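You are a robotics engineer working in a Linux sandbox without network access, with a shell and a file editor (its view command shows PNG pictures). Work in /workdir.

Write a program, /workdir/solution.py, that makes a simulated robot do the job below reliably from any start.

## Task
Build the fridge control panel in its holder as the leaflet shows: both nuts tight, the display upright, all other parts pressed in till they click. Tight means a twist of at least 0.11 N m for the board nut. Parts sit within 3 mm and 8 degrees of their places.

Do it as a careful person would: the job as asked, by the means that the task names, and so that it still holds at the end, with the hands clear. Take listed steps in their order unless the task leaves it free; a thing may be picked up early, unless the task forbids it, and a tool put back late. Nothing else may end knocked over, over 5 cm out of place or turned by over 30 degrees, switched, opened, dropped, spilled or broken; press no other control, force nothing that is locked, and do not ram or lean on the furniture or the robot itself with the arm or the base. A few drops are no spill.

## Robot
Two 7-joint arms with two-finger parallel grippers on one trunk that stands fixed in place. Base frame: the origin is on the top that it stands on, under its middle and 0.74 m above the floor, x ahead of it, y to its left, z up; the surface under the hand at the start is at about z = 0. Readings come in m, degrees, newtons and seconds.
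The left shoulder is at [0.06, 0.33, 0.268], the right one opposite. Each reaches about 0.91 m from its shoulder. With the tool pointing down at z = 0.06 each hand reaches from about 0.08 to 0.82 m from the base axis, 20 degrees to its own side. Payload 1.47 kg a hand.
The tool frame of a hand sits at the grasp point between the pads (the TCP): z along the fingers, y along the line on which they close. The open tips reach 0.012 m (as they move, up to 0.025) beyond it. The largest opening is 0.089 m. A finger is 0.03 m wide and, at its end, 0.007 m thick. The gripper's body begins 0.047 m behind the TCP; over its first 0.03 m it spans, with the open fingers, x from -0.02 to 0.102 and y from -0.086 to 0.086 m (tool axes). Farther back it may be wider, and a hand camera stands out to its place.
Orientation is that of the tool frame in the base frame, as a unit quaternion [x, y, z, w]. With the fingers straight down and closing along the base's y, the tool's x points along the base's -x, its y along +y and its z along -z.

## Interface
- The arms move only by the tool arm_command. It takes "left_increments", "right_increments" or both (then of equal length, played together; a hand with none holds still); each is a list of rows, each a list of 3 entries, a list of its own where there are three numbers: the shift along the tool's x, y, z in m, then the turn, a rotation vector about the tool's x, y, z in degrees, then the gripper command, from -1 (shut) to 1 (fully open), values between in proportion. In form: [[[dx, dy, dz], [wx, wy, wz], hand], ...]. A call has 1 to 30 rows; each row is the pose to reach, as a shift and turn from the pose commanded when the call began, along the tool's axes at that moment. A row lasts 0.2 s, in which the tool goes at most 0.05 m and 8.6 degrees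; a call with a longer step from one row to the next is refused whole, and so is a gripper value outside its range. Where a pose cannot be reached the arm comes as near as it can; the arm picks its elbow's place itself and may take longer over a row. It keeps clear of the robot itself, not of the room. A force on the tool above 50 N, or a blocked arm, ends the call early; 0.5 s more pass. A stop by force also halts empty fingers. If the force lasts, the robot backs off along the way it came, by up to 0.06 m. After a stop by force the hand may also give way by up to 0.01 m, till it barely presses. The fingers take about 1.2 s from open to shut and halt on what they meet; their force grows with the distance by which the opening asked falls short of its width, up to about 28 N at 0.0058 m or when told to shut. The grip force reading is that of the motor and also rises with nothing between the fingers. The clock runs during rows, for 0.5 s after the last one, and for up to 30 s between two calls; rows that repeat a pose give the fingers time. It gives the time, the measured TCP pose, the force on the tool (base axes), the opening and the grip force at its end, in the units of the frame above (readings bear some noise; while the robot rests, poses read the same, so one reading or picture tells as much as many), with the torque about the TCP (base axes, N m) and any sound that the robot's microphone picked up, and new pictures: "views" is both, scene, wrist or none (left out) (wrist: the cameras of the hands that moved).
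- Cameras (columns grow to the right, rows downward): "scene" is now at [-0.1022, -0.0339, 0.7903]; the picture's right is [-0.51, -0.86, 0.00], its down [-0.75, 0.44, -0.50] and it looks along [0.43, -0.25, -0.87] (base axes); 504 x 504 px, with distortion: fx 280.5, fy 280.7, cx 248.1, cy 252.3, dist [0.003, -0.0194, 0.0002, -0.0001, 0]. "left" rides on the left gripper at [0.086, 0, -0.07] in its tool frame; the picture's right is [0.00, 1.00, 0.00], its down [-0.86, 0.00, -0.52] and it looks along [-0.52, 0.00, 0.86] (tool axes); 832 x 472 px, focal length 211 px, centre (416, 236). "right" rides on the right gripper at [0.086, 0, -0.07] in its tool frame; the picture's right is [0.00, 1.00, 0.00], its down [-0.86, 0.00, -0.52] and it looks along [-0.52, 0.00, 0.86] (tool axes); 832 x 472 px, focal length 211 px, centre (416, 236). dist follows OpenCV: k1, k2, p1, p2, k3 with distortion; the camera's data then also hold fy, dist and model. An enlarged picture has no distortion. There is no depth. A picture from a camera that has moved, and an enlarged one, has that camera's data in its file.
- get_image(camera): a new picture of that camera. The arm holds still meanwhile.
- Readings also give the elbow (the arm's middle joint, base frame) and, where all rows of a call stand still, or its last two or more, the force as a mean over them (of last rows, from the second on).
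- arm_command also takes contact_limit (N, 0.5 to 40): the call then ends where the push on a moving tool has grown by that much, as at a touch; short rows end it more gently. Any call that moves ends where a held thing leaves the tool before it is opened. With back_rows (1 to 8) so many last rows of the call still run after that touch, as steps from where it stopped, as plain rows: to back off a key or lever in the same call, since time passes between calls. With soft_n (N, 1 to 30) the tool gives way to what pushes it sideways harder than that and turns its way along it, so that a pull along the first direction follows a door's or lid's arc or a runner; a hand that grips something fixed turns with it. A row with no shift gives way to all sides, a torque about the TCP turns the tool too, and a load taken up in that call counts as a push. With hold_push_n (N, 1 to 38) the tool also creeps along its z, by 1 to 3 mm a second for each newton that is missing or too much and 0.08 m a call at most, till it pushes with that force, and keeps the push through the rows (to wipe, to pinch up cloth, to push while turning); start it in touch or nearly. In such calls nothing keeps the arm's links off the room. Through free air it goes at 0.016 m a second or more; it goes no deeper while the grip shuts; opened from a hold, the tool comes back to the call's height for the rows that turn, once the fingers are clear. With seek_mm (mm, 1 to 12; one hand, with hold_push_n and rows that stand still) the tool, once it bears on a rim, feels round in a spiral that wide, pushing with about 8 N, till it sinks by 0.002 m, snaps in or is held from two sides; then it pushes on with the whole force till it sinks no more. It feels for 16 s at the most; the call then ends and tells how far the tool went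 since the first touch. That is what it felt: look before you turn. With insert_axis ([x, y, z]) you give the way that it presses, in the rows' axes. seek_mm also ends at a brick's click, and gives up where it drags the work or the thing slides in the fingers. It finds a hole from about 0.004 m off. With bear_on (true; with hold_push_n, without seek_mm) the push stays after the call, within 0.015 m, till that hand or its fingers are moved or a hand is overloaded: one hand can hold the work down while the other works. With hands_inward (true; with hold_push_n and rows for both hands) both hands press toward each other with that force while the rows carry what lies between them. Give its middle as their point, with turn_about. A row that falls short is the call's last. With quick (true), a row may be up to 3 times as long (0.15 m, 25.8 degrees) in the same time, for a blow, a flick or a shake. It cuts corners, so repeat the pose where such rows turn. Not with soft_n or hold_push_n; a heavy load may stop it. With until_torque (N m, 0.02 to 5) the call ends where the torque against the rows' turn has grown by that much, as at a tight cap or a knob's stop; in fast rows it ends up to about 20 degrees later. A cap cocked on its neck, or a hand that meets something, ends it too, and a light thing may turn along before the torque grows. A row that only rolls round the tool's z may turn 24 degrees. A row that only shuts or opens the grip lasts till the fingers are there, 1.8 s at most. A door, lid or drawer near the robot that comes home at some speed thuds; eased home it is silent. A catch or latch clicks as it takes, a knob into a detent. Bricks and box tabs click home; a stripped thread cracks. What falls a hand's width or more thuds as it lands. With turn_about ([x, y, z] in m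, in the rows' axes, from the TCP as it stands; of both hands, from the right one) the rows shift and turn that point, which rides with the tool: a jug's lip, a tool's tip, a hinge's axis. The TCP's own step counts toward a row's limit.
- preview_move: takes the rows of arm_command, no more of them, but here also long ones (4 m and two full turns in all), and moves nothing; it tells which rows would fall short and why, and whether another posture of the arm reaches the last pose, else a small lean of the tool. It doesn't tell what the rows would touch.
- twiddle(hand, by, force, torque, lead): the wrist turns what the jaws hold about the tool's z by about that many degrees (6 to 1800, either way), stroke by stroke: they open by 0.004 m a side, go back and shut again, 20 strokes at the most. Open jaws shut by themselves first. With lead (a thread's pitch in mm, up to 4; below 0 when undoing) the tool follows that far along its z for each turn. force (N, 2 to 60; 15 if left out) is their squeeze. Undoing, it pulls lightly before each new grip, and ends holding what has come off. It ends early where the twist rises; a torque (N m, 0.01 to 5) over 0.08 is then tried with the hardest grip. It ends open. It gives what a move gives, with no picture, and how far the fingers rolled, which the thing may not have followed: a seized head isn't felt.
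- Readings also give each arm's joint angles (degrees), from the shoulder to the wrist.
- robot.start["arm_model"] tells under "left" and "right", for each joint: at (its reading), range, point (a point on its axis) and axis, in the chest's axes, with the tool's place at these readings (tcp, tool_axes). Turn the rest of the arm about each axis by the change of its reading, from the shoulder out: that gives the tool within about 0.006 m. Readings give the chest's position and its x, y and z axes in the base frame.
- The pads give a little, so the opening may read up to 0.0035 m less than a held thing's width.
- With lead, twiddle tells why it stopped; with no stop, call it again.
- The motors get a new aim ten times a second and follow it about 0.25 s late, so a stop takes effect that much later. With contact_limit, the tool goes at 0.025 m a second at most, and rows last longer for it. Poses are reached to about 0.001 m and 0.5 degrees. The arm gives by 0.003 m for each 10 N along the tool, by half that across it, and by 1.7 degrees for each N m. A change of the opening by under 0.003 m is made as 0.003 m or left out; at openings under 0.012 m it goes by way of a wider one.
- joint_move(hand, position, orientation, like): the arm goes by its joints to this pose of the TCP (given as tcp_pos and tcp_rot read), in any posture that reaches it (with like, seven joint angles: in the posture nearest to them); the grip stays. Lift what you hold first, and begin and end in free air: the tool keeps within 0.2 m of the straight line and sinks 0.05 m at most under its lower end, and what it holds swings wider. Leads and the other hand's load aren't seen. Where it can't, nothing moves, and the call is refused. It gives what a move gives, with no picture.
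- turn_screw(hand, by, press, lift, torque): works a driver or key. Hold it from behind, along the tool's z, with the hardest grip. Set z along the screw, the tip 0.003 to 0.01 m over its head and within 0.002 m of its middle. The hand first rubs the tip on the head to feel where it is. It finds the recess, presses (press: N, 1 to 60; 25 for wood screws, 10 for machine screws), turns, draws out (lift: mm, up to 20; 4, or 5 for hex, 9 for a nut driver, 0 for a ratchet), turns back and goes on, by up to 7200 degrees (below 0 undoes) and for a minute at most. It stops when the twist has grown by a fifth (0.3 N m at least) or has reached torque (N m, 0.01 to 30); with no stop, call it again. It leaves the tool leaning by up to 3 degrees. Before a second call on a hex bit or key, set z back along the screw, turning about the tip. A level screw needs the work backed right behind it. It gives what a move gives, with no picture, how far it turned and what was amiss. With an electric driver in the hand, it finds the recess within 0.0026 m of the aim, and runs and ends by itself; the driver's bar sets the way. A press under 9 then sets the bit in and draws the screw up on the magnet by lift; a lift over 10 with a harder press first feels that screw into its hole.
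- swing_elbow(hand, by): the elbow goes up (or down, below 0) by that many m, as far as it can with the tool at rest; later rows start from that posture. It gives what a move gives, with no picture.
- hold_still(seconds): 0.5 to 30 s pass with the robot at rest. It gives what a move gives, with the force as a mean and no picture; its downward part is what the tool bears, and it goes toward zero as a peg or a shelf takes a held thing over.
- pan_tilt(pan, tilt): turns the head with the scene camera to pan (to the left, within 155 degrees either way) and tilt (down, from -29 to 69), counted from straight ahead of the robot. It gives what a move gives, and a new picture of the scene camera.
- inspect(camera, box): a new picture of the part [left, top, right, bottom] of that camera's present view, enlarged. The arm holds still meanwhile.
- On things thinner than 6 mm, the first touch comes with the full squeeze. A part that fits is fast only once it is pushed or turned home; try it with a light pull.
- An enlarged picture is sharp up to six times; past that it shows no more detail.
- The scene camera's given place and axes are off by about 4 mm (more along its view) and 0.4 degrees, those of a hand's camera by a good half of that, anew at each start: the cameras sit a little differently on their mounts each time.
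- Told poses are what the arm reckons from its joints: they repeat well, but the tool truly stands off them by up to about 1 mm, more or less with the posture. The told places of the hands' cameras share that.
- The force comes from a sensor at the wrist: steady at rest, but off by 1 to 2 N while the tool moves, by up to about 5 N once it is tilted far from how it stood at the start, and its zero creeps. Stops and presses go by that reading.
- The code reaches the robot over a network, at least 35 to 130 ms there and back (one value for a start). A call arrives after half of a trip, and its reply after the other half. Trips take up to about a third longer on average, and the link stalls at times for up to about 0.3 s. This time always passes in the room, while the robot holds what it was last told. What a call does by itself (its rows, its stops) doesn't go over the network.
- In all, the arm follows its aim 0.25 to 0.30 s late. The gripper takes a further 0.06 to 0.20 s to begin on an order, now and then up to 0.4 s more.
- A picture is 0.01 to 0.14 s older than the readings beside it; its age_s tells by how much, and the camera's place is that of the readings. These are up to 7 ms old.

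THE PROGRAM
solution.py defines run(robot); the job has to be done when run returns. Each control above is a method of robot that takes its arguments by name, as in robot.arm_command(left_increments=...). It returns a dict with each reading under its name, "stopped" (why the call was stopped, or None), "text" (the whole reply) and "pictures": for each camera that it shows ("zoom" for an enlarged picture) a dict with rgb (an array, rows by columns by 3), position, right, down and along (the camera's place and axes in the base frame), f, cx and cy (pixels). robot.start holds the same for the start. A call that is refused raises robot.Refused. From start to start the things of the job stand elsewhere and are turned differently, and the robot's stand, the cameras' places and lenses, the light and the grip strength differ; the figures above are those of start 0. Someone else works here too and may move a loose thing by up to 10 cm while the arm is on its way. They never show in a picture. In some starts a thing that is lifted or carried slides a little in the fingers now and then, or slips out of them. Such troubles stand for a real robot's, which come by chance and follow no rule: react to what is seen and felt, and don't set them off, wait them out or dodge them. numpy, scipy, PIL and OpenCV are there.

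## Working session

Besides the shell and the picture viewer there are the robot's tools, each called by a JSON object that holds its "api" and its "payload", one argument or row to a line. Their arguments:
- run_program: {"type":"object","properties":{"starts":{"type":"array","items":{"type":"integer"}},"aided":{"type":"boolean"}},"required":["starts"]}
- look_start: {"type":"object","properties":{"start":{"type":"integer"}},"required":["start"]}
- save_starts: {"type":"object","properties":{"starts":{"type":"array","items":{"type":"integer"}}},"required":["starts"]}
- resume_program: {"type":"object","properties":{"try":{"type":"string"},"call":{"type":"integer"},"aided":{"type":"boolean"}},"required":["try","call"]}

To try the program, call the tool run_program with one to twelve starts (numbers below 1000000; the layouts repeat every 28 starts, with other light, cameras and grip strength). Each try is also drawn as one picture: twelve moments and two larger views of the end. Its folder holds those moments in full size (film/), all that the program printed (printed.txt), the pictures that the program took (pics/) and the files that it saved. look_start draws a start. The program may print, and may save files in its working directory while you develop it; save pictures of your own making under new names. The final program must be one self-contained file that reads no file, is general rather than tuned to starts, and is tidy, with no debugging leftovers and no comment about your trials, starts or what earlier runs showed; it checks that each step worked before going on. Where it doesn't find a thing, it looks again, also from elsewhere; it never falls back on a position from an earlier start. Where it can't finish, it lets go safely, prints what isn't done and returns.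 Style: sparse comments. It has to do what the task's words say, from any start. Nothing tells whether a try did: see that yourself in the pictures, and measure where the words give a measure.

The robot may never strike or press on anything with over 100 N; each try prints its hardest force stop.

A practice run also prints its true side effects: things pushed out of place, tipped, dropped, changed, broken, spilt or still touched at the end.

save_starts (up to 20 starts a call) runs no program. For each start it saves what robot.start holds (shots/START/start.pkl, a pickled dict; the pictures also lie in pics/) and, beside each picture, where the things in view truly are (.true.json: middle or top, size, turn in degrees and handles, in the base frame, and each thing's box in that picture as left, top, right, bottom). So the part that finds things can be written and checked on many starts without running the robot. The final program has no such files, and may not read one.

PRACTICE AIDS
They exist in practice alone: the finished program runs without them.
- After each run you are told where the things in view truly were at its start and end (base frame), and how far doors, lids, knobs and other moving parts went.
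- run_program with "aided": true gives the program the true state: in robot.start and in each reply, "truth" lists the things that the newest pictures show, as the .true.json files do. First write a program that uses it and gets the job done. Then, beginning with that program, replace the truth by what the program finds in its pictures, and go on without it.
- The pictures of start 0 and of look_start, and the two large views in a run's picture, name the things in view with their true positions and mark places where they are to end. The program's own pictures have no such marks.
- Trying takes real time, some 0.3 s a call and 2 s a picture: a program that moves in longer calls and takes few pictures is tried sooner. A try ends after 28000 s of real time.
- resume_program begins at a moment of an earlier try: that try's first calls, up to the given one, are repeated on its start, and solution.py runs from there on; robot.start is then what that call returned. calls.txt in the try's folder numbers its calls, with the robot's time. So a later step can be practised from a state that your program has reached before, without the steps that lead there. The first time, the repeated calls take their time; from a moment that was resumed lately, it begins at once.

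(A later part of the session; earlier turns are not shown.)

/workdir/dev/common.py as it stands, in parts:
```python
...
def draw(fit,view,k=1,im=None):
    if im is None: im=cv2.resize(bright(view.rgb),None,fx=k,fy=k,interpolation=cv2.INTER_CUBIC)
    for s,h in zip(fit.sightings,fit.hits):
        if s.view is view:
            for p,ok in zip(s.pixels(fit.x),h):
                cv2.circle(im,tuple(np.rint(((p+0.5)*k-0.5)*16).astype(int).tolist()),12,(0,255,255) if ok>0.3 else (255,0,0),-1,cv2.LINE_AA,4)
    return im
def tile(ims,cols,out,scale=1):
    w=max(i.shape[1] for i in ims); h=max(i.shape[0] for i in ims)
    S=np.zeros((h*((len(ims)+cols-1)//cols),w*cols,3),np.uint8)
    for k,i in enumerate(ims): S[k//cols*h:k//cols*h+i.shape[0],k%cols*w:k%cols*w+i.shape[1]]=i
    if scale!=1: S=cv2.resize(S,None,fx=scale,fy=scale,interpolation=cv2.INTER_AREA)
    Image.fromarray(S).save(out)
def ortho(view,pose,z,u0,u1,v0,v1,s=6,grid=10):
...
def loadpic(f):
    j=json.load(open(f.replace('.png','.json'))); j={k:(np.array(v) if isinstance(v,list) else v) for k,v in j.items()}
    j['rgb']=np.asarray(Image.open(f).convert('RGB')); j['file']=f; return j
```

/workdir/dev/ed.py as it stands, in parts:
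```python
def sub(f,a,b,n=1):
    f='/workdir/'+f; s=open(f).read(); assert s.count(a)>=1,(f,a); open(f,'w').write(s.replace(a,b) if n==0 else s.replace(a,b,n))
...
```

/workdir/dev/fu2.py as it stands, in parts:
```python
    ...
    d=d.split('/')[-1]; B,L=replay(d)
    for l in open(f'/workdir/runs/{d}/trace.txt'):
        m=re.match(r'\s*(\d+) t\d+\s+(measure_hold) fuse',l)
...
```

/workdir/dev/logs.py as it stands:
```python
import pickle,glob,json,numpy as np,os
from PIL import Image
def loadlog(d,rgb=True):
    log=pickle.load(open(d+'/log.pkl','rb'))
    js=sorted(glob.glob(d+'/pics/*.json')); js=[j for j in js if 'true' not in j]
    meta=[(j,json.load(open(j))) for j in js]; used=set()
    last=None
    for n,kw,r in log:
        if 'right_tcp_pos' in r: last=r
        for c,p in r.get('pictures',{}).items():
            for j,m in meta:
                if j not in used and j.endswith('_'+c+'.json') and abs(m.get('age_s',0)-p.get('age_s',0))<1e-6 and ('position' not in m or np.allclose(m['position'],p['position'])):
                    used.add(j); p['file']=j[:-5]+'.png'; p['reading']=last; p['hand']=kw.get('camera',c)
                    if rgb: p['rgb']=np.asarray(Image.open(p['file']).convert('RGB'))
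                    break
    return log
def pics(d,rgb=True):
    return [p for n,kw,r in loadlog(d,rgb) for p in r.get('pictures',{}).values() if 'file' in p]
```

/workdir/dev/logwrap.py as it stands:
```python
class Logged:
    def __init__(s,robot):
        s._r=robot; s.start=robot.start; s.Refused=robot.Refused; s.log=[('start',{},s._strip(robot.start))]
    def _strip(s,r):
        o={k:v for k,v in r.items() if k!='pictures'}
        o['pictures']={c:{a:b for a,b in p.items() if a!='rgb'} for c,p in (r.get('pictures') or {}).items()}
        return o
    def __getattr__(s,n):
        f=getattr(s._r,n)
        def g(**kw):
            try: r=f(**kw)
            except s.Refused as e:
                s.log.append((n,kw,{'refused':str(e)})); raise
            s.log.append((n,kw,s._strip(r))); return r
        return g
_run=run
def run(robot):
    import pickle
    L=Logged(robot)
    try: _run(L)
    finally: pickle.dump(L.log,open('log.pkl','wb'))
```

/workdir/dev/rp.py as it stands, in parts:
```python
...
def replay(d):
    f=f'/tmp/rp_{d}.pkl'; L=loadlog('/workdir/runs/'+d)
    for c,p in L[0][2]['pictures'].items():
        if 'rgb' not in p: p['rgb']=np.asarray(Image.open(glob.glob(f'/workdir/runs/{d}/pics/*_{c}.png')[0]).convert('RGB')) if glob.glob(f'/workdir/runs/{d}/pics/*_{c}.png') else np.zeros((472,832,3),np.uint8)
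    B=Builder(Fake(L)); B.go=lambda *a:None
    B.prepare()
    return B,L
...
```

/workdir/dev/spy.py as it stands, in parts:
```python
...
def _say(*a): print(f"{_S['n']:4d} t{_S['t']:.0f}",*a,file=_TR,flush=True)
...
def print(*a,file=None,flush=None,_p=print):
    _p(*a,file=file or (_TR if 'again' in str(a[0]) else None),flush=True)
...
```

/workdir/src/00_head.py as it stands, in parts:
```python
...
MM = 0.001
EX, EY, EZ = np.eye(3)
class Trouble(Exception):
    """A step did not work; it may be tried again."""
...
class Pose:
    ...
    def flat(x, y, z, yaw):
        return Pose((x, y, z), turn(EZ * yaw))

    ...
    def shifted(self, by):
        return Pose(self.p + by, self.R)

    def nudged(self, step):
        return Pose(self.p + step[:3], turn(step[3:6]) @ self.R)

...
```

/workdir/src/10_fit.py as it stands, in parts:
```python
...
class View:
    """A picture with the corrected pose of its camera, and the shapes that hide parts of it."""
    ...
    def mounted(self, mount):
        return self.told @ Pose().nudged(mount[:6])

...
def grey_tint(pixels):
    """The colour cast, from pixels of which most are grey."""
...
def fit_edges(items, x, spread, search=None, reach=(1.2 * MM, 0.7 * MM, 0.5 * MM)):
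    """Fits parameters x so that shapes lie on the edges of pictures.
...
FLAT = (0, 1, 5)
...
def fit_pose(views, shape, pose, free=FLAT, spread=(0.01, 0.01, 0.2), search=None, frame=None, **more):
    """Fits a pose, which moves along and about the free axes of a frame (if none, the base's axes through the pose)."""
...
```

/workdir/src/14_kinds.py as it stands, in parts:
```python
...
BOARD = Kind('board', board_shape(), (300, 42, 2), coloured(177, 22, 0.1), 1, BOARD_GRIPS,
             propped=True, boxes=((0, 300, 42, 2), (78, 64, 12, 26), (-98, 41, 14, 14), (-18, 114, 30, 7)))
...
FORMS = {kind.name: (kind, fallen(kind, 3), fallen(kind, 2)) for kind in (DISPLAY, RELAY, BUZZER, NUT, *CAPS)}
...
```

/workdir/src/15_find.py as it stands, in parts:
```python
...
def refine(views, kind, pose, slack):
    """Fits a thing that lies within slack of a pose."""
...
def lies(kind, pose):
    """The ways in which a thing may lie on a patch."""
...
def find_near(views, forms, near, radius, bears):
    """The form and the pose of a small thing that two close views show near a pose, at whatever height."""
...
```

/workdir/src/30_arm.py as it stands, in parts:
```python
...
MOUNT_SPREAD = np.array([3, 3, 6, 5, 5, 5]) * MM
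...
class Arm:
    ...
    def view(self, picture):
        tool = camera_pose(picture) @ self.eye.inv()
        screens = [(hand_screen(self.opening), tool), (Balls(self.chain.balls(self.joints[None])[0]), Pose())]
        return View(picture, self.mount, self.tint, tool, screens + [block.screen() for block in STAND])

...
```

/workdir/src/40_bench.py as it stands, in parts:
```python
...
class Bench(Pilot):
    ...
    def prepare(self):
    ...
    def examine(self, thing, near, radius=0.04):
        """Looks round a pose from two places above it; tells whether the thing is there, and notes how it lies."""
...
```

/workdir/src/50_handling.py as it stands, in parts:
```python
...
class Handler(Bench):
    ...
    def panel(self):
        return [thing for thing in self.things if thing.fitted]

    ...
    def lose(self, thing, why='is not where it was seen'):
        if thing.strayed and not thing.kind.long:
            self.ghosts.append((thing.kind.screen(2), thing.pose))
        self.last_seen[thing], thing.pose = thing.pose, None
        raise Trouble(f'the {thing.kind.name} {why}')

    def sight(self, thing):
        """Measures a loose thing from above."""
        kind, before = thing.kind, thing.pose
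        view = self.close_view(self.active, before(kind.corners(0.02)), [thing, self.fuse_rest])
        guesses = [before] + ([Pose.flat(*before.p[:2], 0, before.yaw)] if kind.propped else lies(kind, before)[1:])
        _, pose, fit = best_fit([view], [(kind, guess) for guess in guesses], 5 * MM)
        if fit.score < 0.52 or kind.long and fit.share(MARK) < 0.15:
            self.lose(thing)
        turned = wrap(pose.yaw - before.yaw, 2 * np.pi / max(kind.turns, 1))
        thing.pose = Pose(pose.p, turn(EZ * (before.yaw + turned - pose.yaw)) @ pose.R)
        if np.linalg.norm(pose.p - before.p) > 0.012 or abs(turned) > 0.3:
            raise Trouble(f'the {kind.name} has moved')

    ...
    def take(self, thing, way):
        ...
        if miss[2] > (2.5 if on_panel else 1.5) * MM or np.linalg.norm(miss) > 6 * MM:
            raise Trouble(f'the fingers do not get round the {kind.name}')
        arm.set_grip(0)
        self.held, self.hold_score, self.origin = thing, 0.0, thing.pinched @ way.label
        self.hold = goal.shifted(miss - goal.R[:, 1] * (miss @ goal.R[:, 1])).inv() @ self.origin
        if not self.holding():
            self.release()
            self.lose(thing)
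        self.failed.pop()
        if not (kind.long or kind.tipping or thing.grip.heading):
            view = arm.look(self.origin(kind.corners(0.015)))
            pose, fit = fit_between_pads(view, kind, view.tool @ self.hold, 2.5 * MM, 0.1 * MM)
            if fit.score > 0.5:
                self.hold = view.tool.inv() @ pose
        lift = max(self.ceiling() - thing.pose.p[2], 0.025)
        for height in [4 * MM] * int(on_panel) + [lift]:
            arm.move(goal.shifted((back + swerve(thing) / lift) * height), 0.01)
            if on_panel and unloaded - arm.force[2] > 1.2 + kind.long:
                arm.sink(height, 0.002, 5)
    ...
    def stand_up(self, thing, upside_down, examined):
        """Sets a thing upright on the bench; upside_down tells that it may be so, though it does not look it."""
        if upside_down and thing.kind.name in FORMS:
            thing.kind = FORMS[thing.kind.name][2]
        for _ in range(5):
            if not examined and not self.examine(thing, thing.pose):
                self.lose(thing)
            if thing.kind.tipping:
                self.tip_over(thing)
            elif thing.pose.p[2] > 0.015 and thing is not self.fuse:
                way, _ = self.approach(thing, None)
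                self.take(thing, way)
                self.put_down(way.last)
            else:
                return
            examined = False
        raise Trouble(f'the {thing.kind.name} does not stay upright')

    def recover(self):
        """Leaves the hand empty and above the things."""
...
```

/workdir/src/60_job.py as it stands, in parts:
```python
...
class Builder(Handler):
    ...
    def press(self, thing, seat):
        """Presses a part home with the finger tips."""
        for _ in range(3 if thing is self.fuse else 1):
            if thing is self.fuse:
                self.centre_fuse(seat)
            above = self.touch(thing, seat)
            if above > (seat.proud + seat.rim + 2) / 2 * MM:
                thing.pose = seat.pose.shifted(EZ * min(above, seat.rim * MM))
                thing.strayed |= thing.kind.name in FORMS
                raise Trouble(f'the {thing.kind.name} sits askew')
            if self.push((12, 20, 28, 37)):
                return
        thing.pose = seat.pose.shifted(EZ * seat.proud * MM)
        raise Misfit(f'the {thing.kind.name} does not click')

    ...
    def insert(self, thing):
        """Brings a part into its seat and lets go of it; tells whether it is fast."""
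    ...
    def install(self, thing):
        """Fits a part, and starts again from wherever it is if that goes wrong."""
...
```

View /tmp/s.png

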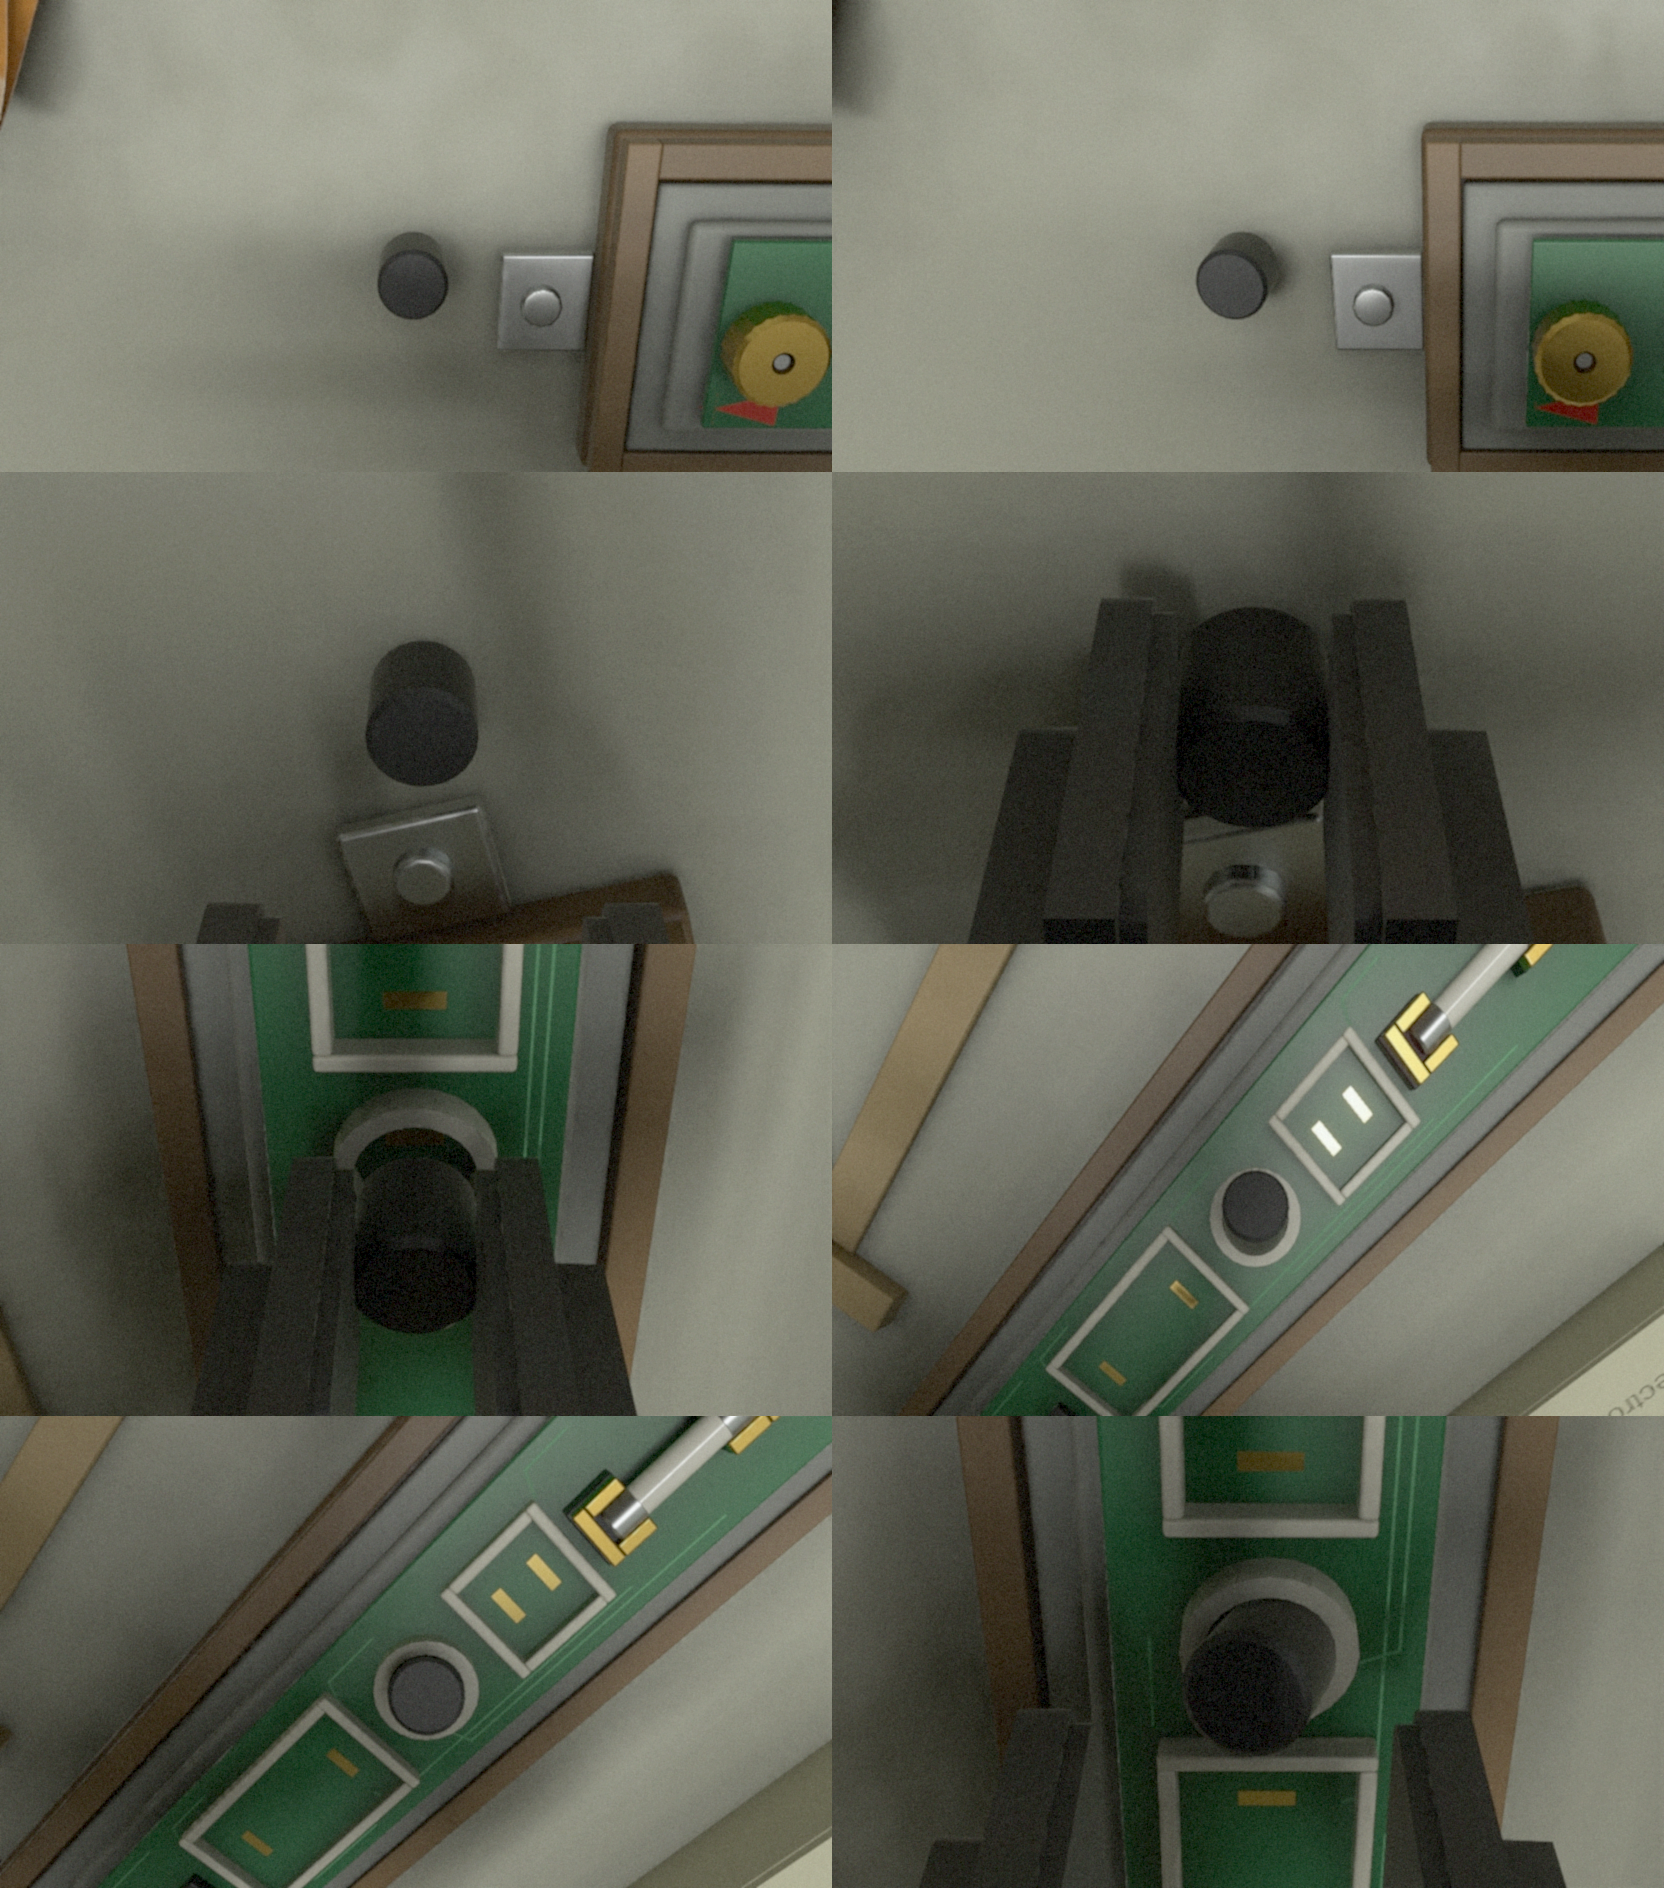

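```bash
cd /workdir && cat > dev/g1.py <<'E'
from common import *
d='runs/044_start343/pics/'
P={k:loadpic(d+f'{k}_zoom.png') for k in ('635','637','641','586','588','591')}
first=loadpic(d+'000_right.png')
print({k:v for k,v in first.items() if k!='rgb'})
# board-based mount: fit board + mount in the three views
V={k:View(p) for k,p in P.items()}
tint=grey_tint(P['586']['rgb'].reshape(-1,3)[::50].astype(float)); print(tint)
V={k:View(p,tint=tint*3/tint.sum()) for k,p in P.items()}
for y in (-.165,-.215,-.265,-.365):
    pose=Pose.flat(.265,y,.026,-np.pi/2)
    for x in (.265,.315):
        p,f=fit_pose([V['635'],V['637'],V['641']],BOARD.shape,Pose.flat(x,y,.026,-np.pi/2),FLAT,(.01,.01,.02),[(.008,.001)]*2+[(0,1)])
        print(x,y,p.p,f.score)
E
python dev/g1.py; grep -n "buzzer" runs/044_start343/printed.txt | head -3; ls runs/044_start343/film
```

```text
{'position': array([ 0.2771, -0.4462,  0.4286]), 'right': array([-0.0008,  1.    , -0.0001]), 'down': array([0.8548, 0.0007, 0.519 ]), 'along': array([ 0.519 ,  0.0003, -0.8548]), 'f': 210.9, 'cx': 416.0, 'cy': 236.0, 'age_s': 0.019, 'file': 'runs/044_start343/pics/000_right.png'}
[1.0405 1.0542 0.9053]
0.265 -0.165 [ 0.2669 -0.165   0.026 ] 0.33498554505123457
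0.315 -0.165 [ 0.3072 -0.1671  0.026 ] 0.1008349828513568
0.265 -0.215 [ 0.2666 -0.2169  0.026 ] 0.49698120299244464
0.315 -0.215 [ 0.3072 -0.2181  0.026 ] 0.08156799583036739
0.265 -0.265 [ 0.2671 -0.2688  0.026 ] 0.26924692708227993
0.315 -0.265 [ 0.3118 -0.2639  0.026 ] 0.058712788226573706
0.265 -0.365 [ 0.2666 -0.3711  0.026 ] 0.2919396900178241
0.315 -0.365 [ 0.3132 -0.3568  0.026 ] 0.09416435635633648
2:Trying again: the buzzer does not click.
3:Trying again: the buzzer is not where it was seen.
4:Trying again: the buzzer is not where it was seen.
00_0s.png
01_53s.png
02_124s.png
03_203s.png
04_393s.png
05_601s.png
06_827s.png
07_1027s.png
08_1424s.png
09_1757s.png
10_2295s.png
11_2483s.png
```

```bash
cd /workdir && cat > dev/g1.py <<'E'
from common import *
d='runs/044_start343/pics/'
P={k:loadpic(d+f'{k}_zoom.png') for k in ('635','637','641','586','588','591','615')}
tint=grey_tint(P['586']['rgb'].reshape(-1,3)[::50].astype(float))
V={k:View(p,tint=tint) for k,p in P.items()}
b0=Pose.flat(.2666,-.2169,.026,-np.pi/2)
vs=[V[k] for k in ('635','637','641','615')]
def place(x,view): return b0.nudged(np.r_[x[6:8],0,0,0,x[8]]), view.mounted(x[:6])
fit=fit_edges([(v,BOARD.shape,place) for v in vs[:3]],np.zeros(9),np.r_[MOUNT_SPREAD,.005,.005,.01],None,np.array([3,2,1.2,.8,.5,.4])*MM)
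print(fit.x,fit.score)
V={k:View(p,fit.x[:6],tint) for k,p in P.items()}
board=place(fit.x,vs[0])[0]
near=board@Pose((-.032,0,.005)); print(near.p)
F=FORMS['buzzer']
for forms in ([F[2],F[0],F[1]],):
    r=find_near([V['635'],V['637']],forms,near,.04,lambda f:True); print(r and (F.index(r[0]),r[1].p,r[1].yaw))
    for k in F:
        for g in lies(k,near):
            p,f=refine([V['635'],V['637']],k,g,5*MM); print(F.index(k),p.p,round(f.score,2),end=' | ')
        print()
    for g in (near,r[1]):
      for k in (F[0],F[2],r[0]):
        p,f=refine([V['641']],k,g,5*MM); print('sight',F.index(k),p.p,f.score,f.count)
ims=[]
p,f=refine([V['641']],F[2],near,5*MM); ims.append(draw(f,V['641']))
p,f=refine([V['641']],r[0],r[1],5*MM); ims.append(draw(f,V['641']))
tile(ims,2,'/tmp/s.png')
E
python dev/g1.py; sed -n 1,60p src/25_space.py | grep -n "forms" ; grep -n "class Thing" -A45 src/35_pilot.py
```

```text
[ 0.0003  0.0003 -0.003   0.0017  0.0022  0.0007 -0.0001  0.0012 -0.0015] 0.8090624558330014
[ 0.2666 -0.1837  0.031 ]
(2, array([ 0.264 , -0.1812,  0.0308]), np.float64(-1.1790557238095443e-11))
0 [ 0.264  -0.1812  0.031 ] 0.77 | 
1 [ 0.2655 -0.1803  0.031 ] 0.37 | 1 [ 0.2639 -0.1805  0.031 ] 0.39 | 1 [ 0.2636 -0.181   0.031 ] 0.46 | 1 [ 0.2631 -0.183   0.031 ] 0.36 | 1 [ 0.2645 -0.1836  0.031 ] 0.28 | 1 [ 0.2667 -0.1817  0.031 ] 0.31 | 1 [ 0.2655 -0.1803  0.031 ] 0.37 | 1 [ 0.2639 -0.1805  0.031 ] 0.39 | 1 [ 0.2636 -0.181   0.031 ] 0.46 | 1 [ 0.2631 -0.183   0.031 ] 0.36 | 1 [ 0.2645 -0.1836  0.031 ] 0.28 | 1 [ 0.2667 -0.1817  0.031 ] 0.31 | 
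2 [ 0.264  -0.1812  0.031 ] 0.77 | 
sight 0 [ 0.2671 -0.1842  0.031 ] 0.5130922776649252 70
sight 2 [ 0.2671 -0.1842  0.031 ] 0.5130922436411044 70
sight 2 [ 0.2671 -0.1842  0.031 ] 0.5130922436411044 70
sight 0 [ 0.2666 -0.1842  0.0308] 0.46445546564341517 70
sight 2 [ 0.2666 -0.1842  0.0308] 0.46445549595433006 70
sight 2 [ 0.2666 -0.1842  0.0308] 0.46445549595433006 70
4:class Thing:
5-    """pose is None while its place is not known; grip is the one in use.
6-
7-    fitted: it is part of the panel. strayed: it has been lost from sight, so it may have tumbled.
8-    """
9-    kind: Kind
10-    pose: Pose = None
11-    grip: Grip = None
12-    fitted: bool = False
13-    strayed: bool = False
14-
15-    @property
16-    def width(self):
17-        return self.grip.width * MM
18-
19-    @property
20-    def opening(self):
21-        return self.width + self.grip.spare * MM
22-
23-    @property
24-    def pinched(self):
25-        """Its pose once the pads have shut on it: they take away a slight roll, and any in a grip that levels."""
26-        if not self.kind.propped or self.pose.tilt > 0.14 and not self.grip.levels:
27-            return self.pose
28-        pivot = EZ * (self.grip.tip + 7) * MM * self.grip.levels
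29-        return self.pose @ Pose(pivot, turn(EX * -np.arcsin(self.pose.R[2, 1]))) @ Pose(-pivot)
30-
31-    @property
32-    def forms(self):
33-        """The ways in which it may stand; only the display shows whether it is upside down."""
34-        if self.strayed and self.kind is COVER:
35-            return [PROPPED_COVER]
36-        if not self.strayed or self.kind.name not in FORMS:
37-            return [self.kind]
38-        upright, lying, inverted = FORMS[self.kind.name]
39-        if upright is DISPLAY:
40-            return [upright, lying, inverted]
41-        return [inverted if self.kind is inverted else upright, lying]
42-
43-    def blocks(self):
44-        boxes = self.kind.boxes or [(0, *self.kind.size)]
45-        return [Block(self.pose @ Pose((x * MM, 0, size[2] * MM / 2)), np.array(size) * MM / 2) for x, *size in boxes]
46-
47-
48-class Pilot:
49-    """Moves the arms clear of the room, the things on the bench and each other."""
```

```bash
cd /workdir && for d in runs/03[5-9]_* runs/040_*; do [ -f $d/ex.pkl ] && n=$(grep -c "examine.*buzzer" $d/trace.txt) && [ "$n" != 0 ] && echo "$d $n $(ls $d/pics | wc -l)"; done; grep -h "examine.*buzzer" runs/03[5-9]_*/trace.txt runs/040_*/trace.txt | cut -c1-150 | head -70; cat dev/logs.py
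```

```text
runs/035_start253 1 172
runs/036_start283 12 230
runs/036_start292 1 186
runs/037_start115 5 560
runs/037_start144 2 492
runs/037_start173 2 720
runs/037_start202 5 372
runs/037_start231 2 662
runs/037_start260 3 646
runs/039_start298 2 178
runs/040_start302 8 270
 474 t773 examine 0.09 1s buzzer [ 406.6 -198.7    0. ] TRUE err[ 0.6 -0.7 -0.5] yaw0.0 tilt0 z[0.0, 0.017]
 505 t842 examine 0.09 1s buzzer [394.9  31.1   4.2] TRUE err[-2.1  1.1  3.7] yaw0.0 tilt0 z[0.0, 0.017]
 544 t892 examine 0.04 5s buzzer [ 314.9 -126.3   29.1] TRUE err[-1.1  2.7 -2.4] yaw0.0 tilt48 z[0.027, 0.053]
 591 t962 examine 0.09 3s buzzer/lying [ 318.8 -213.7   25.5] TRUE err[  2.8 -81.7  -5.5] yaw-11.4 tilt65 z[0.026, 0.053]
 599 t976 examine 0.09 11s buzzer [ 316.1 -270.3    0. ] TRUE err[   0.1 -138.3  -30.5] yaw0.0 tilt65 z[0.026, 0.053]
 667 t1126 examine 0.04 5s buzzer [ 316.9 -128.5   24. ] TRUE err[ 0.9  3.5 -6.5] yaw0.0 tilt65 z[0.026, 0.053]
 705 t1182 examine 0.04 4s buzzer/lying [ 319.2 -143.9   15.8] TRUE err[  2.2  -8.9 -16.2] yaw8.2 tilt114 z[0.026, 0.053]
 713 t1196 examine 0.04 4s buzzer/lying [ 325.3 -146.     0. ] TRUE err[  8.3 -11.  -32. ] yaw8.3 tilt114 z[0.026, 0.053]
 722 t1212 examine 0.09 6s buzzer/lying [ 316.7 -142.5   27. ] TRUE err[-0.3 -7.5 -5. ] yaw7.9 tilt114 z[0.026, 0.053]
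 731 t1230 examine 0.04 4s buzzer/lying [ 315.7 -142.5   26.8] TRUE err[-1.3 -7.5 -5.2] yaw8.2 tilt114 z[0.026, 0.053]
 739 t1243 examine 0.04 6s buzzer [ 314.4 -136.8    5.7] TRUE err[ -2.6  -1.8 -25.8] yaw0.0 tilt114 z[0.026, 0.053]
 748 t1257 examine 0.09 8s buzzer/lying [ 316.1 -143.3   29.2] TRUE err[-0.9 -8.3 -2.8] yaw-172.0 tilt114 z[0.026, 0.053]
 757 t1276 examine 0.04 3s buzzer/lying [ 315.8 -142.5   27.6] TRUE err[-1.2 -7.5 -4.4] yaw8.1 tilt114 z[0.026, 0.053]
 500 t824 examine 0.09 1s buzzer [278.   48.8   0. ] TRUE err[-0.   0.8 -0.5] yaw0.0 tilt0 z[0.0, 0.017]
 810 t1288 examine 0.09 3s buzzer/lying [ 320.6 -168.9   26.7] TRUE err[ 0.6 -0.9 -2.3] yaw89.0 tilt90 z[0.026, 0.048]
 814 t1294 examine 0.04 4s buzzer/lying [ 320.7 -169.1   34.8] TRUE err[ 0.7 -1.1  5.8] yaw89.6 tilt90 z[0.026, 0.048]
 829 t1322 examine 0.09 2s buzzer/lying [131.5 -52.2   0. ] TRUE err[-0.5 -0.2  0. ] yaw89.7 tilt90 z[0.0, 0.016]
 833 t1327 examine 0.04 2s buzzer/lying [131.9 -52.1   0. ] TRUE err[-0.1 -0.1  0. ] yaw90.4 tilt90 z[0.0, 0.016]
 869 t1404 examine 0.04 2s buzzer [270.3  97.9   0. ] TRUE err[ 0.3 -0.1 -0.5] yaw0.0 tilt0 z[0.0, 0.017]
 734 t1191 examine 0.04 2s buzzer/lying [ 445.9 -139.4    0. ] TRUE err[-0.1  0.6  0. ] yaw-90.4 tilt90 z[-0.003, 0.019]
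 775 t1272 examine 0.04 1s buzzer [409.3 -63.2   0. ] TRUE err[-0.7  0.8 -0.5] yaw0.0 tilt0 z[0.0, 0.017]
 700 t1063 examine 0.09 1s buzzer [ 407.9 -280.6    0. ] TRUE err[-0.1 -1.6 -0.5] yaw0.0 tilt0 z[0.0, 0.017]
 704 t1066 examine 0.04 1s buzzer [ 408.2 -280.7    0. ] TRUE err[ 0.2 -1.7 -0.5] yaw0.0 tilt0 z[0.0, 0.017]
 560 t884 examine 0.04 1s buzzer/lying [ 509.1 -438.3    0. ] TRUE err[-0.9  0.7  0. ] yaw90.5 tilt90 z[-0.002, 0.018]
 597 t961 examine 0.04 2s buzzer [ 401. -233.    0.] TRUE err[-0.   0.  -2.5] yaw0.0 tilt180 z[0.002, 0.019]
 641 t1019 examine 0.04 7s buzzer/inverted [ 316.1 -132.1   32.1] TRUE err[-0.9 -1.1  3.6] yaw0.0 tilt180 z[0.029, 0.046]
 683 t1095 examine 0.04 2s buzzer/lying [212.5  58.6   0. ] TRUE err[-0.5 -0.4  0. ] yaw90.3 tilt90 z[-0.003, 0.019]
 724 t1170 examine 0.04 2s buzzer [200.5 106.5   0. ] TRUE err[ 0.5 -1.5 -0.5] yaw0.0 tilt0 z[0.0, 0.017]
 938 t1419 examine 0.09 1s buzzer [324.3  44.    0. ] TRUE err[ 1.3  2.  -0.5] yaw0.0 tilt0 z[0.0, 0.017]
 942 t1423 examine 0.04 1s buzzer [323.9  43.5   0. ] TRUE err[ 0.9  1.5 -0.5] yaw0.0 tilt0 z[0.0, 0.017]
 824 t1422 examine 0.09 9s buzzer [ 311.8 -244.2   35. ] TRUE err[-0.2 -0.2  1.5] yaw0.0 tilt3 z[0.034, 0.051]
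 828 t1432 examine 0.04 3s buzzer [ 311.7 -243.9   33.6] TRUE err[-0.3  0.1  0.1] yaw0.0 tilt3 z[0.034, 0.051]
 850 t1470 examine 0.04 1s buzzer [ 391. -233.    0.] TRUE err[ 0.  -0.  -0.5] yaw0.0 tilt0 z[0.0, 0.017]
 467 t814 examine 0.09 2s buzzer [478.3  -5.2   0. ] TRUE err[ 0.3  1.8 -0.5] yaw0.0 tilt0 z[0.0, 0.017]
 471 t818 examine 0.04 2s buzzer [478.6  -5.5   0. ] TRUE err[ 0.6  1.5 -0.5] yaw0.0 tilt0 z[0.0, 0.017]
 564 t914 examine 0.09 1s buzzer/lying [258.8  26.3   0. ] TRUE err[-0.2  0.3  0. ] yaw-89.2 tilt90 z[-0.003, 0.019]
 568 t918 examine 0.04 2s buzzer/lying [259.  26.   0.] TRUE err[0. 0. 0.] yaw-89.4 tilt90 z[-0.003, 0.019]
 605 t993 examine 0.04 2s buzzer [160.6  66.3   0. ] TRUE err[-0.4  0.3 -0.5] yaw0.0 tilt180 z[0.0, 0.017]
 667 t1066 examine 0.04 3s buzzer/inverted [ 316.5 -132.3   28.4] TRUE err[-0.5 -0.3 -0.1] yaw0.0 tilt180 z[0.029, 0.046]
 705 t1139 examine 0.04 2s buzzer/lying [ 405.2 -228.4    0. ] TRUE err[-0.8  0.6  0. ] yaw-90.4 tilt90 z[-0.002, 0.017]
 739 t1205 examine 0.04 2s buzzer [ 409.7 -133.1    8.2] TRUE err[-0.3 -0.1  7.7] yaw0.0 tilt0 z[0.0, 0.017]
 746 t1214 examine 0.09 7s buzzer/lying [ 323.2 -210.3   29. ] TRUE err[-86.8 -77.3  28. ] yaw131.4 tilt0 z[0.0, 0.017]
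 769 t1260 examine 0.04 1s buzzer [ 409.9 -133.3    0. ] TRUE err[-0.1 -0.3 -0.5] yaw0.0 tilt0 z[0.0, 0.017]
import pickle,glob,json,numpy as np,os
from PIL import Image
def loadlog(d,rgb=True):
    log=pickle.load(open(d+'/log.pkl','rb'))
    js=sorted(glob.glob(d+'/pics/*.json')); js=[j for j in js if 'true' not in j]
    meta=[(j,json.load(open(j))) for j in js]; used=set()
    last=None
    for n,kw,r in log:
        if 'right_tcp_pos' in r: last=r
        for c,p in r.get('pictures',{}).items():
            for j,m in meta:
                if j not in used and j.endswith('_'+c+'.json') and abs(m.get('age_s',0)-p.get('age_s',0))<1e-6 and ('position' not in m or np.allclose(m['position'],p['position'])):
                    used.add(j); p['file']=j[:-5]+'.png'; p['reading']=last; p['hand']=kw.get('camera',c)
                    if rgb: p['rgb']=np.asarray(Image.open(p['file']).convert('RGB'))
                    break
    return log
def pics(d,rgb=True):
    return [p for n,kw,r in loadlog(d,rgb) for p in r.get('pictures',{}).values() if 'file' in p]
```

```bash
cd /workdir && cat > dev/g2.py <<'E'
from common import *
import re
from rp import replay, view as getview
out=[]
for d in ['035_start253','036_start283','036_start292','037_start115','037_start144','037_start173','037_start202','037_start231','037_start260','039_start298','040_start302']:
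    rows=[]
    for l in open(f'runs/{d}/trace.txt'):
        m=re.match(r'\s*(\d+) t\d+ examine (\S+) \d+s buzzer(/inverted)? \[([^\]]*)\].*err\[([^\]]*)\].*tilt(\d+)',l)
        if m and int(m[6]) in (0,3,180): rows.append((int(m[1]),float(m[2]),np.array(m[4].split(),float)*MM,int(m[6])))
    if not rows: continue
    B,L=replay(d)
    for k,rad,p,tilt in rows:
        ks=[i for i in range(k,k-8,-1) if L[i][0]=='inspect'][:2]
        vs=[getview(B,L,i) for i in ks]
        for v in vs: v.screens=[]
        out.append((d,k,rad,p,tilt,vs))
    del B,L
pickle.dump([(d,k,rad,p,tilt,[(v.rgb,v.image,v.camera.p,v.camera.R,v.f,v.centre) for v in vs]) for d,k,rad,p,tilt,vs in out],open('/tmp/bz.pkl','wb'))
ims=[]
for d,k,rad,p,tilt,vs in out:
    for v in vs:
        im=ortho(v,Pose(p),17,-12,12,-12,12,6,0).copy(); cv2.putText(im,f'{d[-3:]}:{k} {rad} {tilt}',(2,12),0,.4,(255,255,0)); ims.append(im)
tile(ims,10,'/tmp/s.png')
E
timeout 560 python dev/g2.py
```

```text
(no output)
```

View /tmp/s.png

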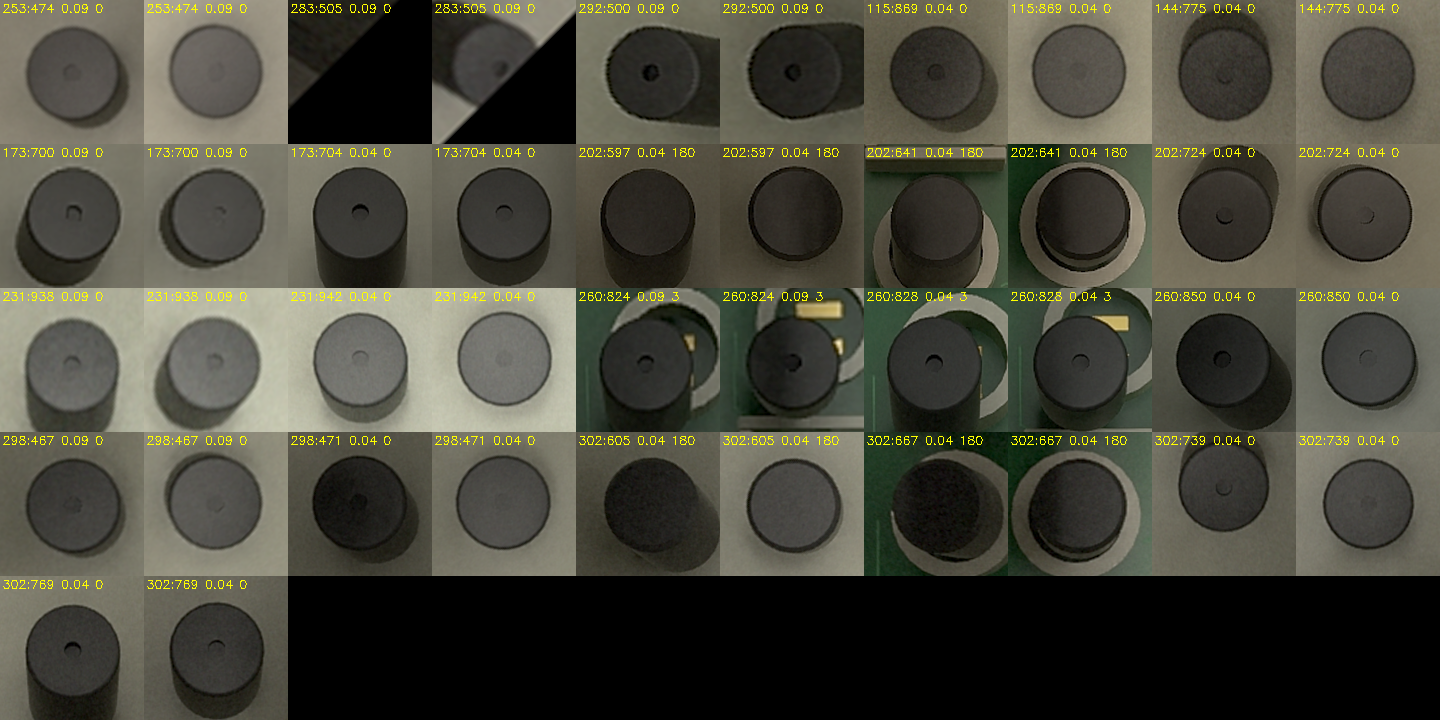

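```bash
cd /workdir && python - <<'E'
import re,glob,numpy as np
rows=[]
for f in sorted(glob.glob('runs/03[2-9]_*/trace.txt')+glob.glob('runs/04*/trace.txt')):
    for l in open(f):
        m=re.match(r'\s*(\d+) t\d+\s+best sight (.*?) s(\S+) m\S+ n(\d+) d\[([^\]]*)\].*err\[([^\]]*)\].*tilt(\d+) z\[(\S+),',l)
        if m and not any(w in m[2] for w in('board','cover')):
            e=np.array(m[6].split(),float)
            rows.append((float(m[3]),f[5:17],int(m[1]),m[2],int(m[4]),e.round(1).tolist(),int(m[7]),m[8]))
print(len(rows))
for r in sorted(rows):
    if r[0]<0.66 or np.linalg.norm(r[5][:2])>6: print(*r)
E
```

```text
1082
0.12 039_start281 528 display 196 [-25.0, 53.8, 0.0] 0 0.0
0.21 037_start144 1012 orange cap/lying 66 [0.2, -7.0, -0.5] 180 0.0
0.28 033_start210 807 orange cap/lying 66 [3.5, 2.0, 5.0] 91 -0.001
0.28 036_start280 932 green cap/lying 64 [-60.0, 41.7, 52.8] 91 -0.003
0.35 037_start173 887 display/inverted 120 [165.2, 39.7, -0.1] 0 0.034
0.4 040_start302 742 buzzer 70 [0.4, -1.5, 7.7] 0 0.0
0.41 037_start173 1067 display/lying 120 [13.8, 29.3, -2.4] 0 0.034
0.44 034_start28/ 228 display 196 [4.3, -5.4, -31.0] 7 0.028
0.44 034_start28/ 235 display/inverted 120 [0.7, -15.5, -15.3] 7 0.028
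0.46 037_start173 597 fuse 88 [-28.3, -113.3, -19.1] 153 0.028
0.52 036_start283 594 buzzer/lying 57 [-1.7, -80.4, -5.5] 65 0.026
0.53 037_start260 337 nut/lying 89 [2.3, -0.5, -8.3] 90 0.026
0.54 036_start283 708 buzzer/lying 8 [4.5, -3.9, -16.2] 114 0.026
0.55 036_start280 916 green cap 31 [-59.4, 44.3, 42.0] 91 -0.003
0.55 036_start283 670 buzzer 41 [0.6, 6.2, -6.5] 65 0.026
0.55 037_start144 516 fuse 66 [17.0, -47.4, 21.1] 27 -0.001
0.57 037_start173 941 display/lying 210 [0.2, -0.2, -2.1] 0 0.034
0.58 036_start283 752 buzzer/lying 70 [-2.2, -4.7, -2.8] 114 0.026
0.59 036_start283 734 buzzer/lying 64 [-5.9, -6.1, -5.2] 114 0.026
0.59 037_start260 938 relay/lying 90 [1.7, -3.7, -6.3] 20 0.029
0.59 038_start262 85 fuse 96 [1.0, -1.2, -0.0] 113 -0.001
0.61 037_start173 586 fuse 96 [-28.0, -137.8, -10.2] 153 0.028
0.62 037_start115 1116 relay/inverted 116 [-0.3, -3.7, 0.0] 180 0.0
0.62 037_start260 728 fuse 96 [6.8, 3.2, 8.4] 70 -0.001
0.63 036_start283 760 buzzer/lying 67 [-3.8, -4.8, -4.4] 114 0.026
0.63 037_start260 647 fuse 88 [-28.5, -32.5, 15.4] 70 -0.001
0.63 037_start260 747 fuse 96 [36.1, -154.4, 24.3] 169 0.0
0.63 037_start260 788 fuse 96 [27.9, -136.3, 18.5] 169 0.0
0.63 037_start260 802 fuse 96 [28.3, -133.4, 18.4] 169 0.0
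0.64 036_start283 547 buzzer 66 [-1.5, 4.0, -2.4] 48 0.027
0.64 037_start115 716 fuse 88 [-24.8, 68.9, -2.3] 11 0.017
0.64 037_start115 726 fuse 96 [-55.0, 53.2, -0.1] 11 0.017
0.64 037_start173 1222 display/inverted 120 [-1.3, -1.2, 0.0] 0 0.0
0.65 032_start139 504 buzzer/lying 69 [104.1, 13.5, -29.9] 0 0.066
0.65 036_start283 726 buzzer/lying 65 [-4.2, -4.7, -5.0] 114 0.026
0.65 037_start115 698 fuse 96 [-37.7, 68.9, 21.4] 11 0.017
0.65 037_start202 478 fuse 96 [10.7, 59.6, -5.4] 24 0.039
0.65 037_start260 349 nut/lying 94 [0.2, -0.4, -1.9] 90 0.026
0.66 037_start115 642 fuse 96 [-55.1, 5.6, 3.0] 12 0.017
0.66 037_start260 900 relay/lying 70 [2.9, 5.9, -9.7] 26 0.028
0.67 037_start260 658 fuse 96 [-48.7, -33.4, 34.3] 70 -0.001
0.68 037_start115 757 fuse 92 [-54.8, 61.1, -1.0] 11 0.017
0.68 037_start115 784 fuse 96 [-54.6, -1.7, 5.4] 11 0.017
0.68 037_start173 623 fuse 96 [27.0, -162.5, -8.7] 153 0.028
0.69 037_start144 658 fuse 96 [56.3, -50.6, 19.3] 27 -0.001
0.69 037_start231 918 fuse 96 [-104.3, 12.0, 36.8] 6 0.0
0.69 037_start260 775 fuse 96 [27.7, -141.3, 24.3] 169 0.0
0.7 036_start288 438 fuse 96 [-86.0, -69.5, 5.8] 9 0.012
0.7 037_start115 671 fuse 96 [-40.1, 68.7, 2.4] 12 0.017
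0.7 037_start173 663 fuse 96 [-27.5, -144.5, -16.7] 154 0.028
0.71 035_start249 727 display 196 [0.5, -7.5, 3.2] 1 0.026
0.71 037_start173 648 fuse 88 [-28.2, -138.0, -19.1] 153 0.028
0.71 037_start231 814 fuse 96 [-109.9, 12.4, 20.6] 6 0.0
0.72 037_start144 670 fuse 92 [37.1, -39.3, 17.1] 27 -0.001
0.72 037_start173 547 fuse 90 [-27.2, 37.2, -18.5] 153 0.028
0.72 037_start260 669 fuse 96 [-15.0, -50.1, 22.1] 70 -0.001
0.72 037_start260 758 fuse 96 [28.2, -135.5, 28.4] 169 0.0
0.73 037_start144 617 fuse 96 [45.9, -39.6, 22.4] 27 -0.001
0.73 037_start202 464 fuse 90 [-14.5, 59.8, -23.3] 24 0.039
0.73 037_start231 909 fuse 88 [-95.9, 12.2, 15.9] 6 0.0
0.74 037_start231 840 fuse 96 [-71.8, -58.6, 18.1] 6 0.0
0.74 037_start260 638 fuse 94 [6.3, 5.7, -0.0] 70 -0.001
0.74 037_start260 923 relay/lying 63 [7.7, 0.1, -10.7] 26 0.028
0.76 037_start144 680 fuse 96 [2.1, -58.2, 26.4] 27 -0.001
0.76 037_start260 683 fuse 89 [-15.1, -77.4, 15.9] 70 -0.001
0.81 037_start144 646 fuse 88 [56.2, -54.8, 15.8] 27 -0.001
0.81 037_start231 759 fuse 88 [-71.7, -16.6, 15.8] 6 0.0
0.9 032_start139 525 buzzer 70 [-17.1, 99.4, -65.5] 0 0.066
```

```bash
cd /workdir && cat dev/ed.py && python - <<'E'
import sys; sys.path.insert(0,'dev')
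from ed import *
sub('src/35_pilot.py','''    fitted: it is part of the panel. strayed: it has been lost from sight, so it may have tumbled.
''','''    fitted: it is part of the panel. strayed: it has been lost from sight, so it may have tumbled.
    felt: the fingers have found it in its seat, where it has not clicked and may lean.
''')
sub('src/35_pilot.py','''    strayed: bool = False
''','''    strayed: bool = False
    felt: bool = False
''')
sub('src/50_handling.py','''        self.last_seen[thing], thing.pose = thing.pose, None
        raise Trouble(f'the {thing.kind.name} {why}')''','''        self.last_seen[thing], thing.pose, thing.felt = thing.pose, None, False
        raise Trouble(f'the {thing.kind.name} {why}')''')
sub('src/50_handling.py','''        if fit.score < 0.52 or kind.long''','''        if fit.score < (0.3 if thing.felt else 0.52) or kind.long''')
sub('src/50_handling.py','''        self.failed.pop()
''','''        self.failed.pop()
        thing.felt = False
''')
sub('src/50_handling.py','''            if not examined and not self.examine(thing, thing.pose):
''','''            if not (examined or thing.felt or self.examine(thing, thing.pose)):
''')
sub('src/60_job.py','''        thing.pose = seat.pose.shifted(EZ * seat.proud * MM)
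        raise Misfit''','''        thing.pose, thing.felt = seat.pose.shifted(EZ * seat.proud * MM), thing.kind.name in FORMS
        raise Misfit''')
E
git diff 2>/dev/null | head -5; grep -n "felt" src/*.py; cat dev/e35.py; cat dev/tr.sh; cat dev/build.sh
```

```text
def sub(f,a,b,n=1):
    f='/workdir/'+f; s=open(f).read(); assert s.count(a)>=1,(f,a); open(f,'w').write(s.replace(a,b) if n==0 else s.replace(a,b,n))
def between(f,a,b,new):
    f='/workdir/'+f; s=open(f).read(); i=s.index(a); j=s.index(b,i+1) if b else len(s); open(f,'w').write(s[:i]+new+s[j:])
src/35_pilot.py:8:    felt: the fingers have found it in its seat, where it has not clicked and may lean.
src/35_pilot.py:15:    felt: bool = False
src/50_handling.py:127:        self.last_seen[thing], thing.pose, thing.felt = thing.pose, None, False
src/50_handling.py:136:        if fit.score < (0.3 if thing.felt else 0.52) or kind.long and fit.share(MARK) < 0.15:
src/50_handling.py:175:        thing.felt = False
src/50_handling.py:283:            if not (examined or thing.felt or self.examine(thing, thing.pose)):
src/60_job.py:249:        thing.pose, thing.felt = seat.pose.shifted(EZ * seat.proud * MM), thing.kind.name in FORMS


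# ---- experiment: a Trouble in the midst of screwing, once a nut
_st35 = Builder.stroke
def _stroke35(s, end, pace, torque):
    _S['n35'] = _S.get('n35', 0) + 1
    if _S['n35'] in (25, 120):
        s.active.set_grip(NUT_OPENING)
        raise Trouble('forced')
    return _st35(s, end, pace, torque)
Builder.stroke = _stroke35
#!/bin/bash
# tr.sh run from to
grep -v stroke /workdir/runs/$1/trace.txt | sed -E 's/ +/ /g; s/ r\[-?0\. -?0\. -?0\.\]//; s/ TRUE err/ e/; s/ m0.60//; s/ tilt0.0//; s/fit (measure_)?//; s/\[ /[/g; s/ t[0-9]+ / /' | cut -c1-150 | awk -v a=$2 -v b=$3 '($1+0>=a && $1+0<=b)' | grep -v " sink \|base board\|base cover\|fell_home False"
#!/bin/bash
# build.sh [extra dev files...] : solution.py = src + extras
cd /workdir; cat src/*.py "$@" > solution.py; python -m py_compile solution.py
```

```bash
cd /workdir && cat > dev/e37.py <<'E'


# ---- experiment: the robot itself first sets the buzzer and the relay on their heads; ends after the display
_S['calls'],_S['secs']=3000,6000
def _build37(B):
    B.prepare()
    for th in B.seats:
        if th is B.cover: break
        if th in (B.buzzer,B.relay):
            B.recover(); th.strayed=True
            try: B.stand_up(th,True,False); _say('FLIPPED',th.kind.name)
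            except Trouble as e: _say('NOFLIP',e)
        B.install(th)
Builder.build=_build37
E
bash dev/build.sh dev/spy.py dev/e37.py dev/logwrap.py
```

```text
(no output)
```

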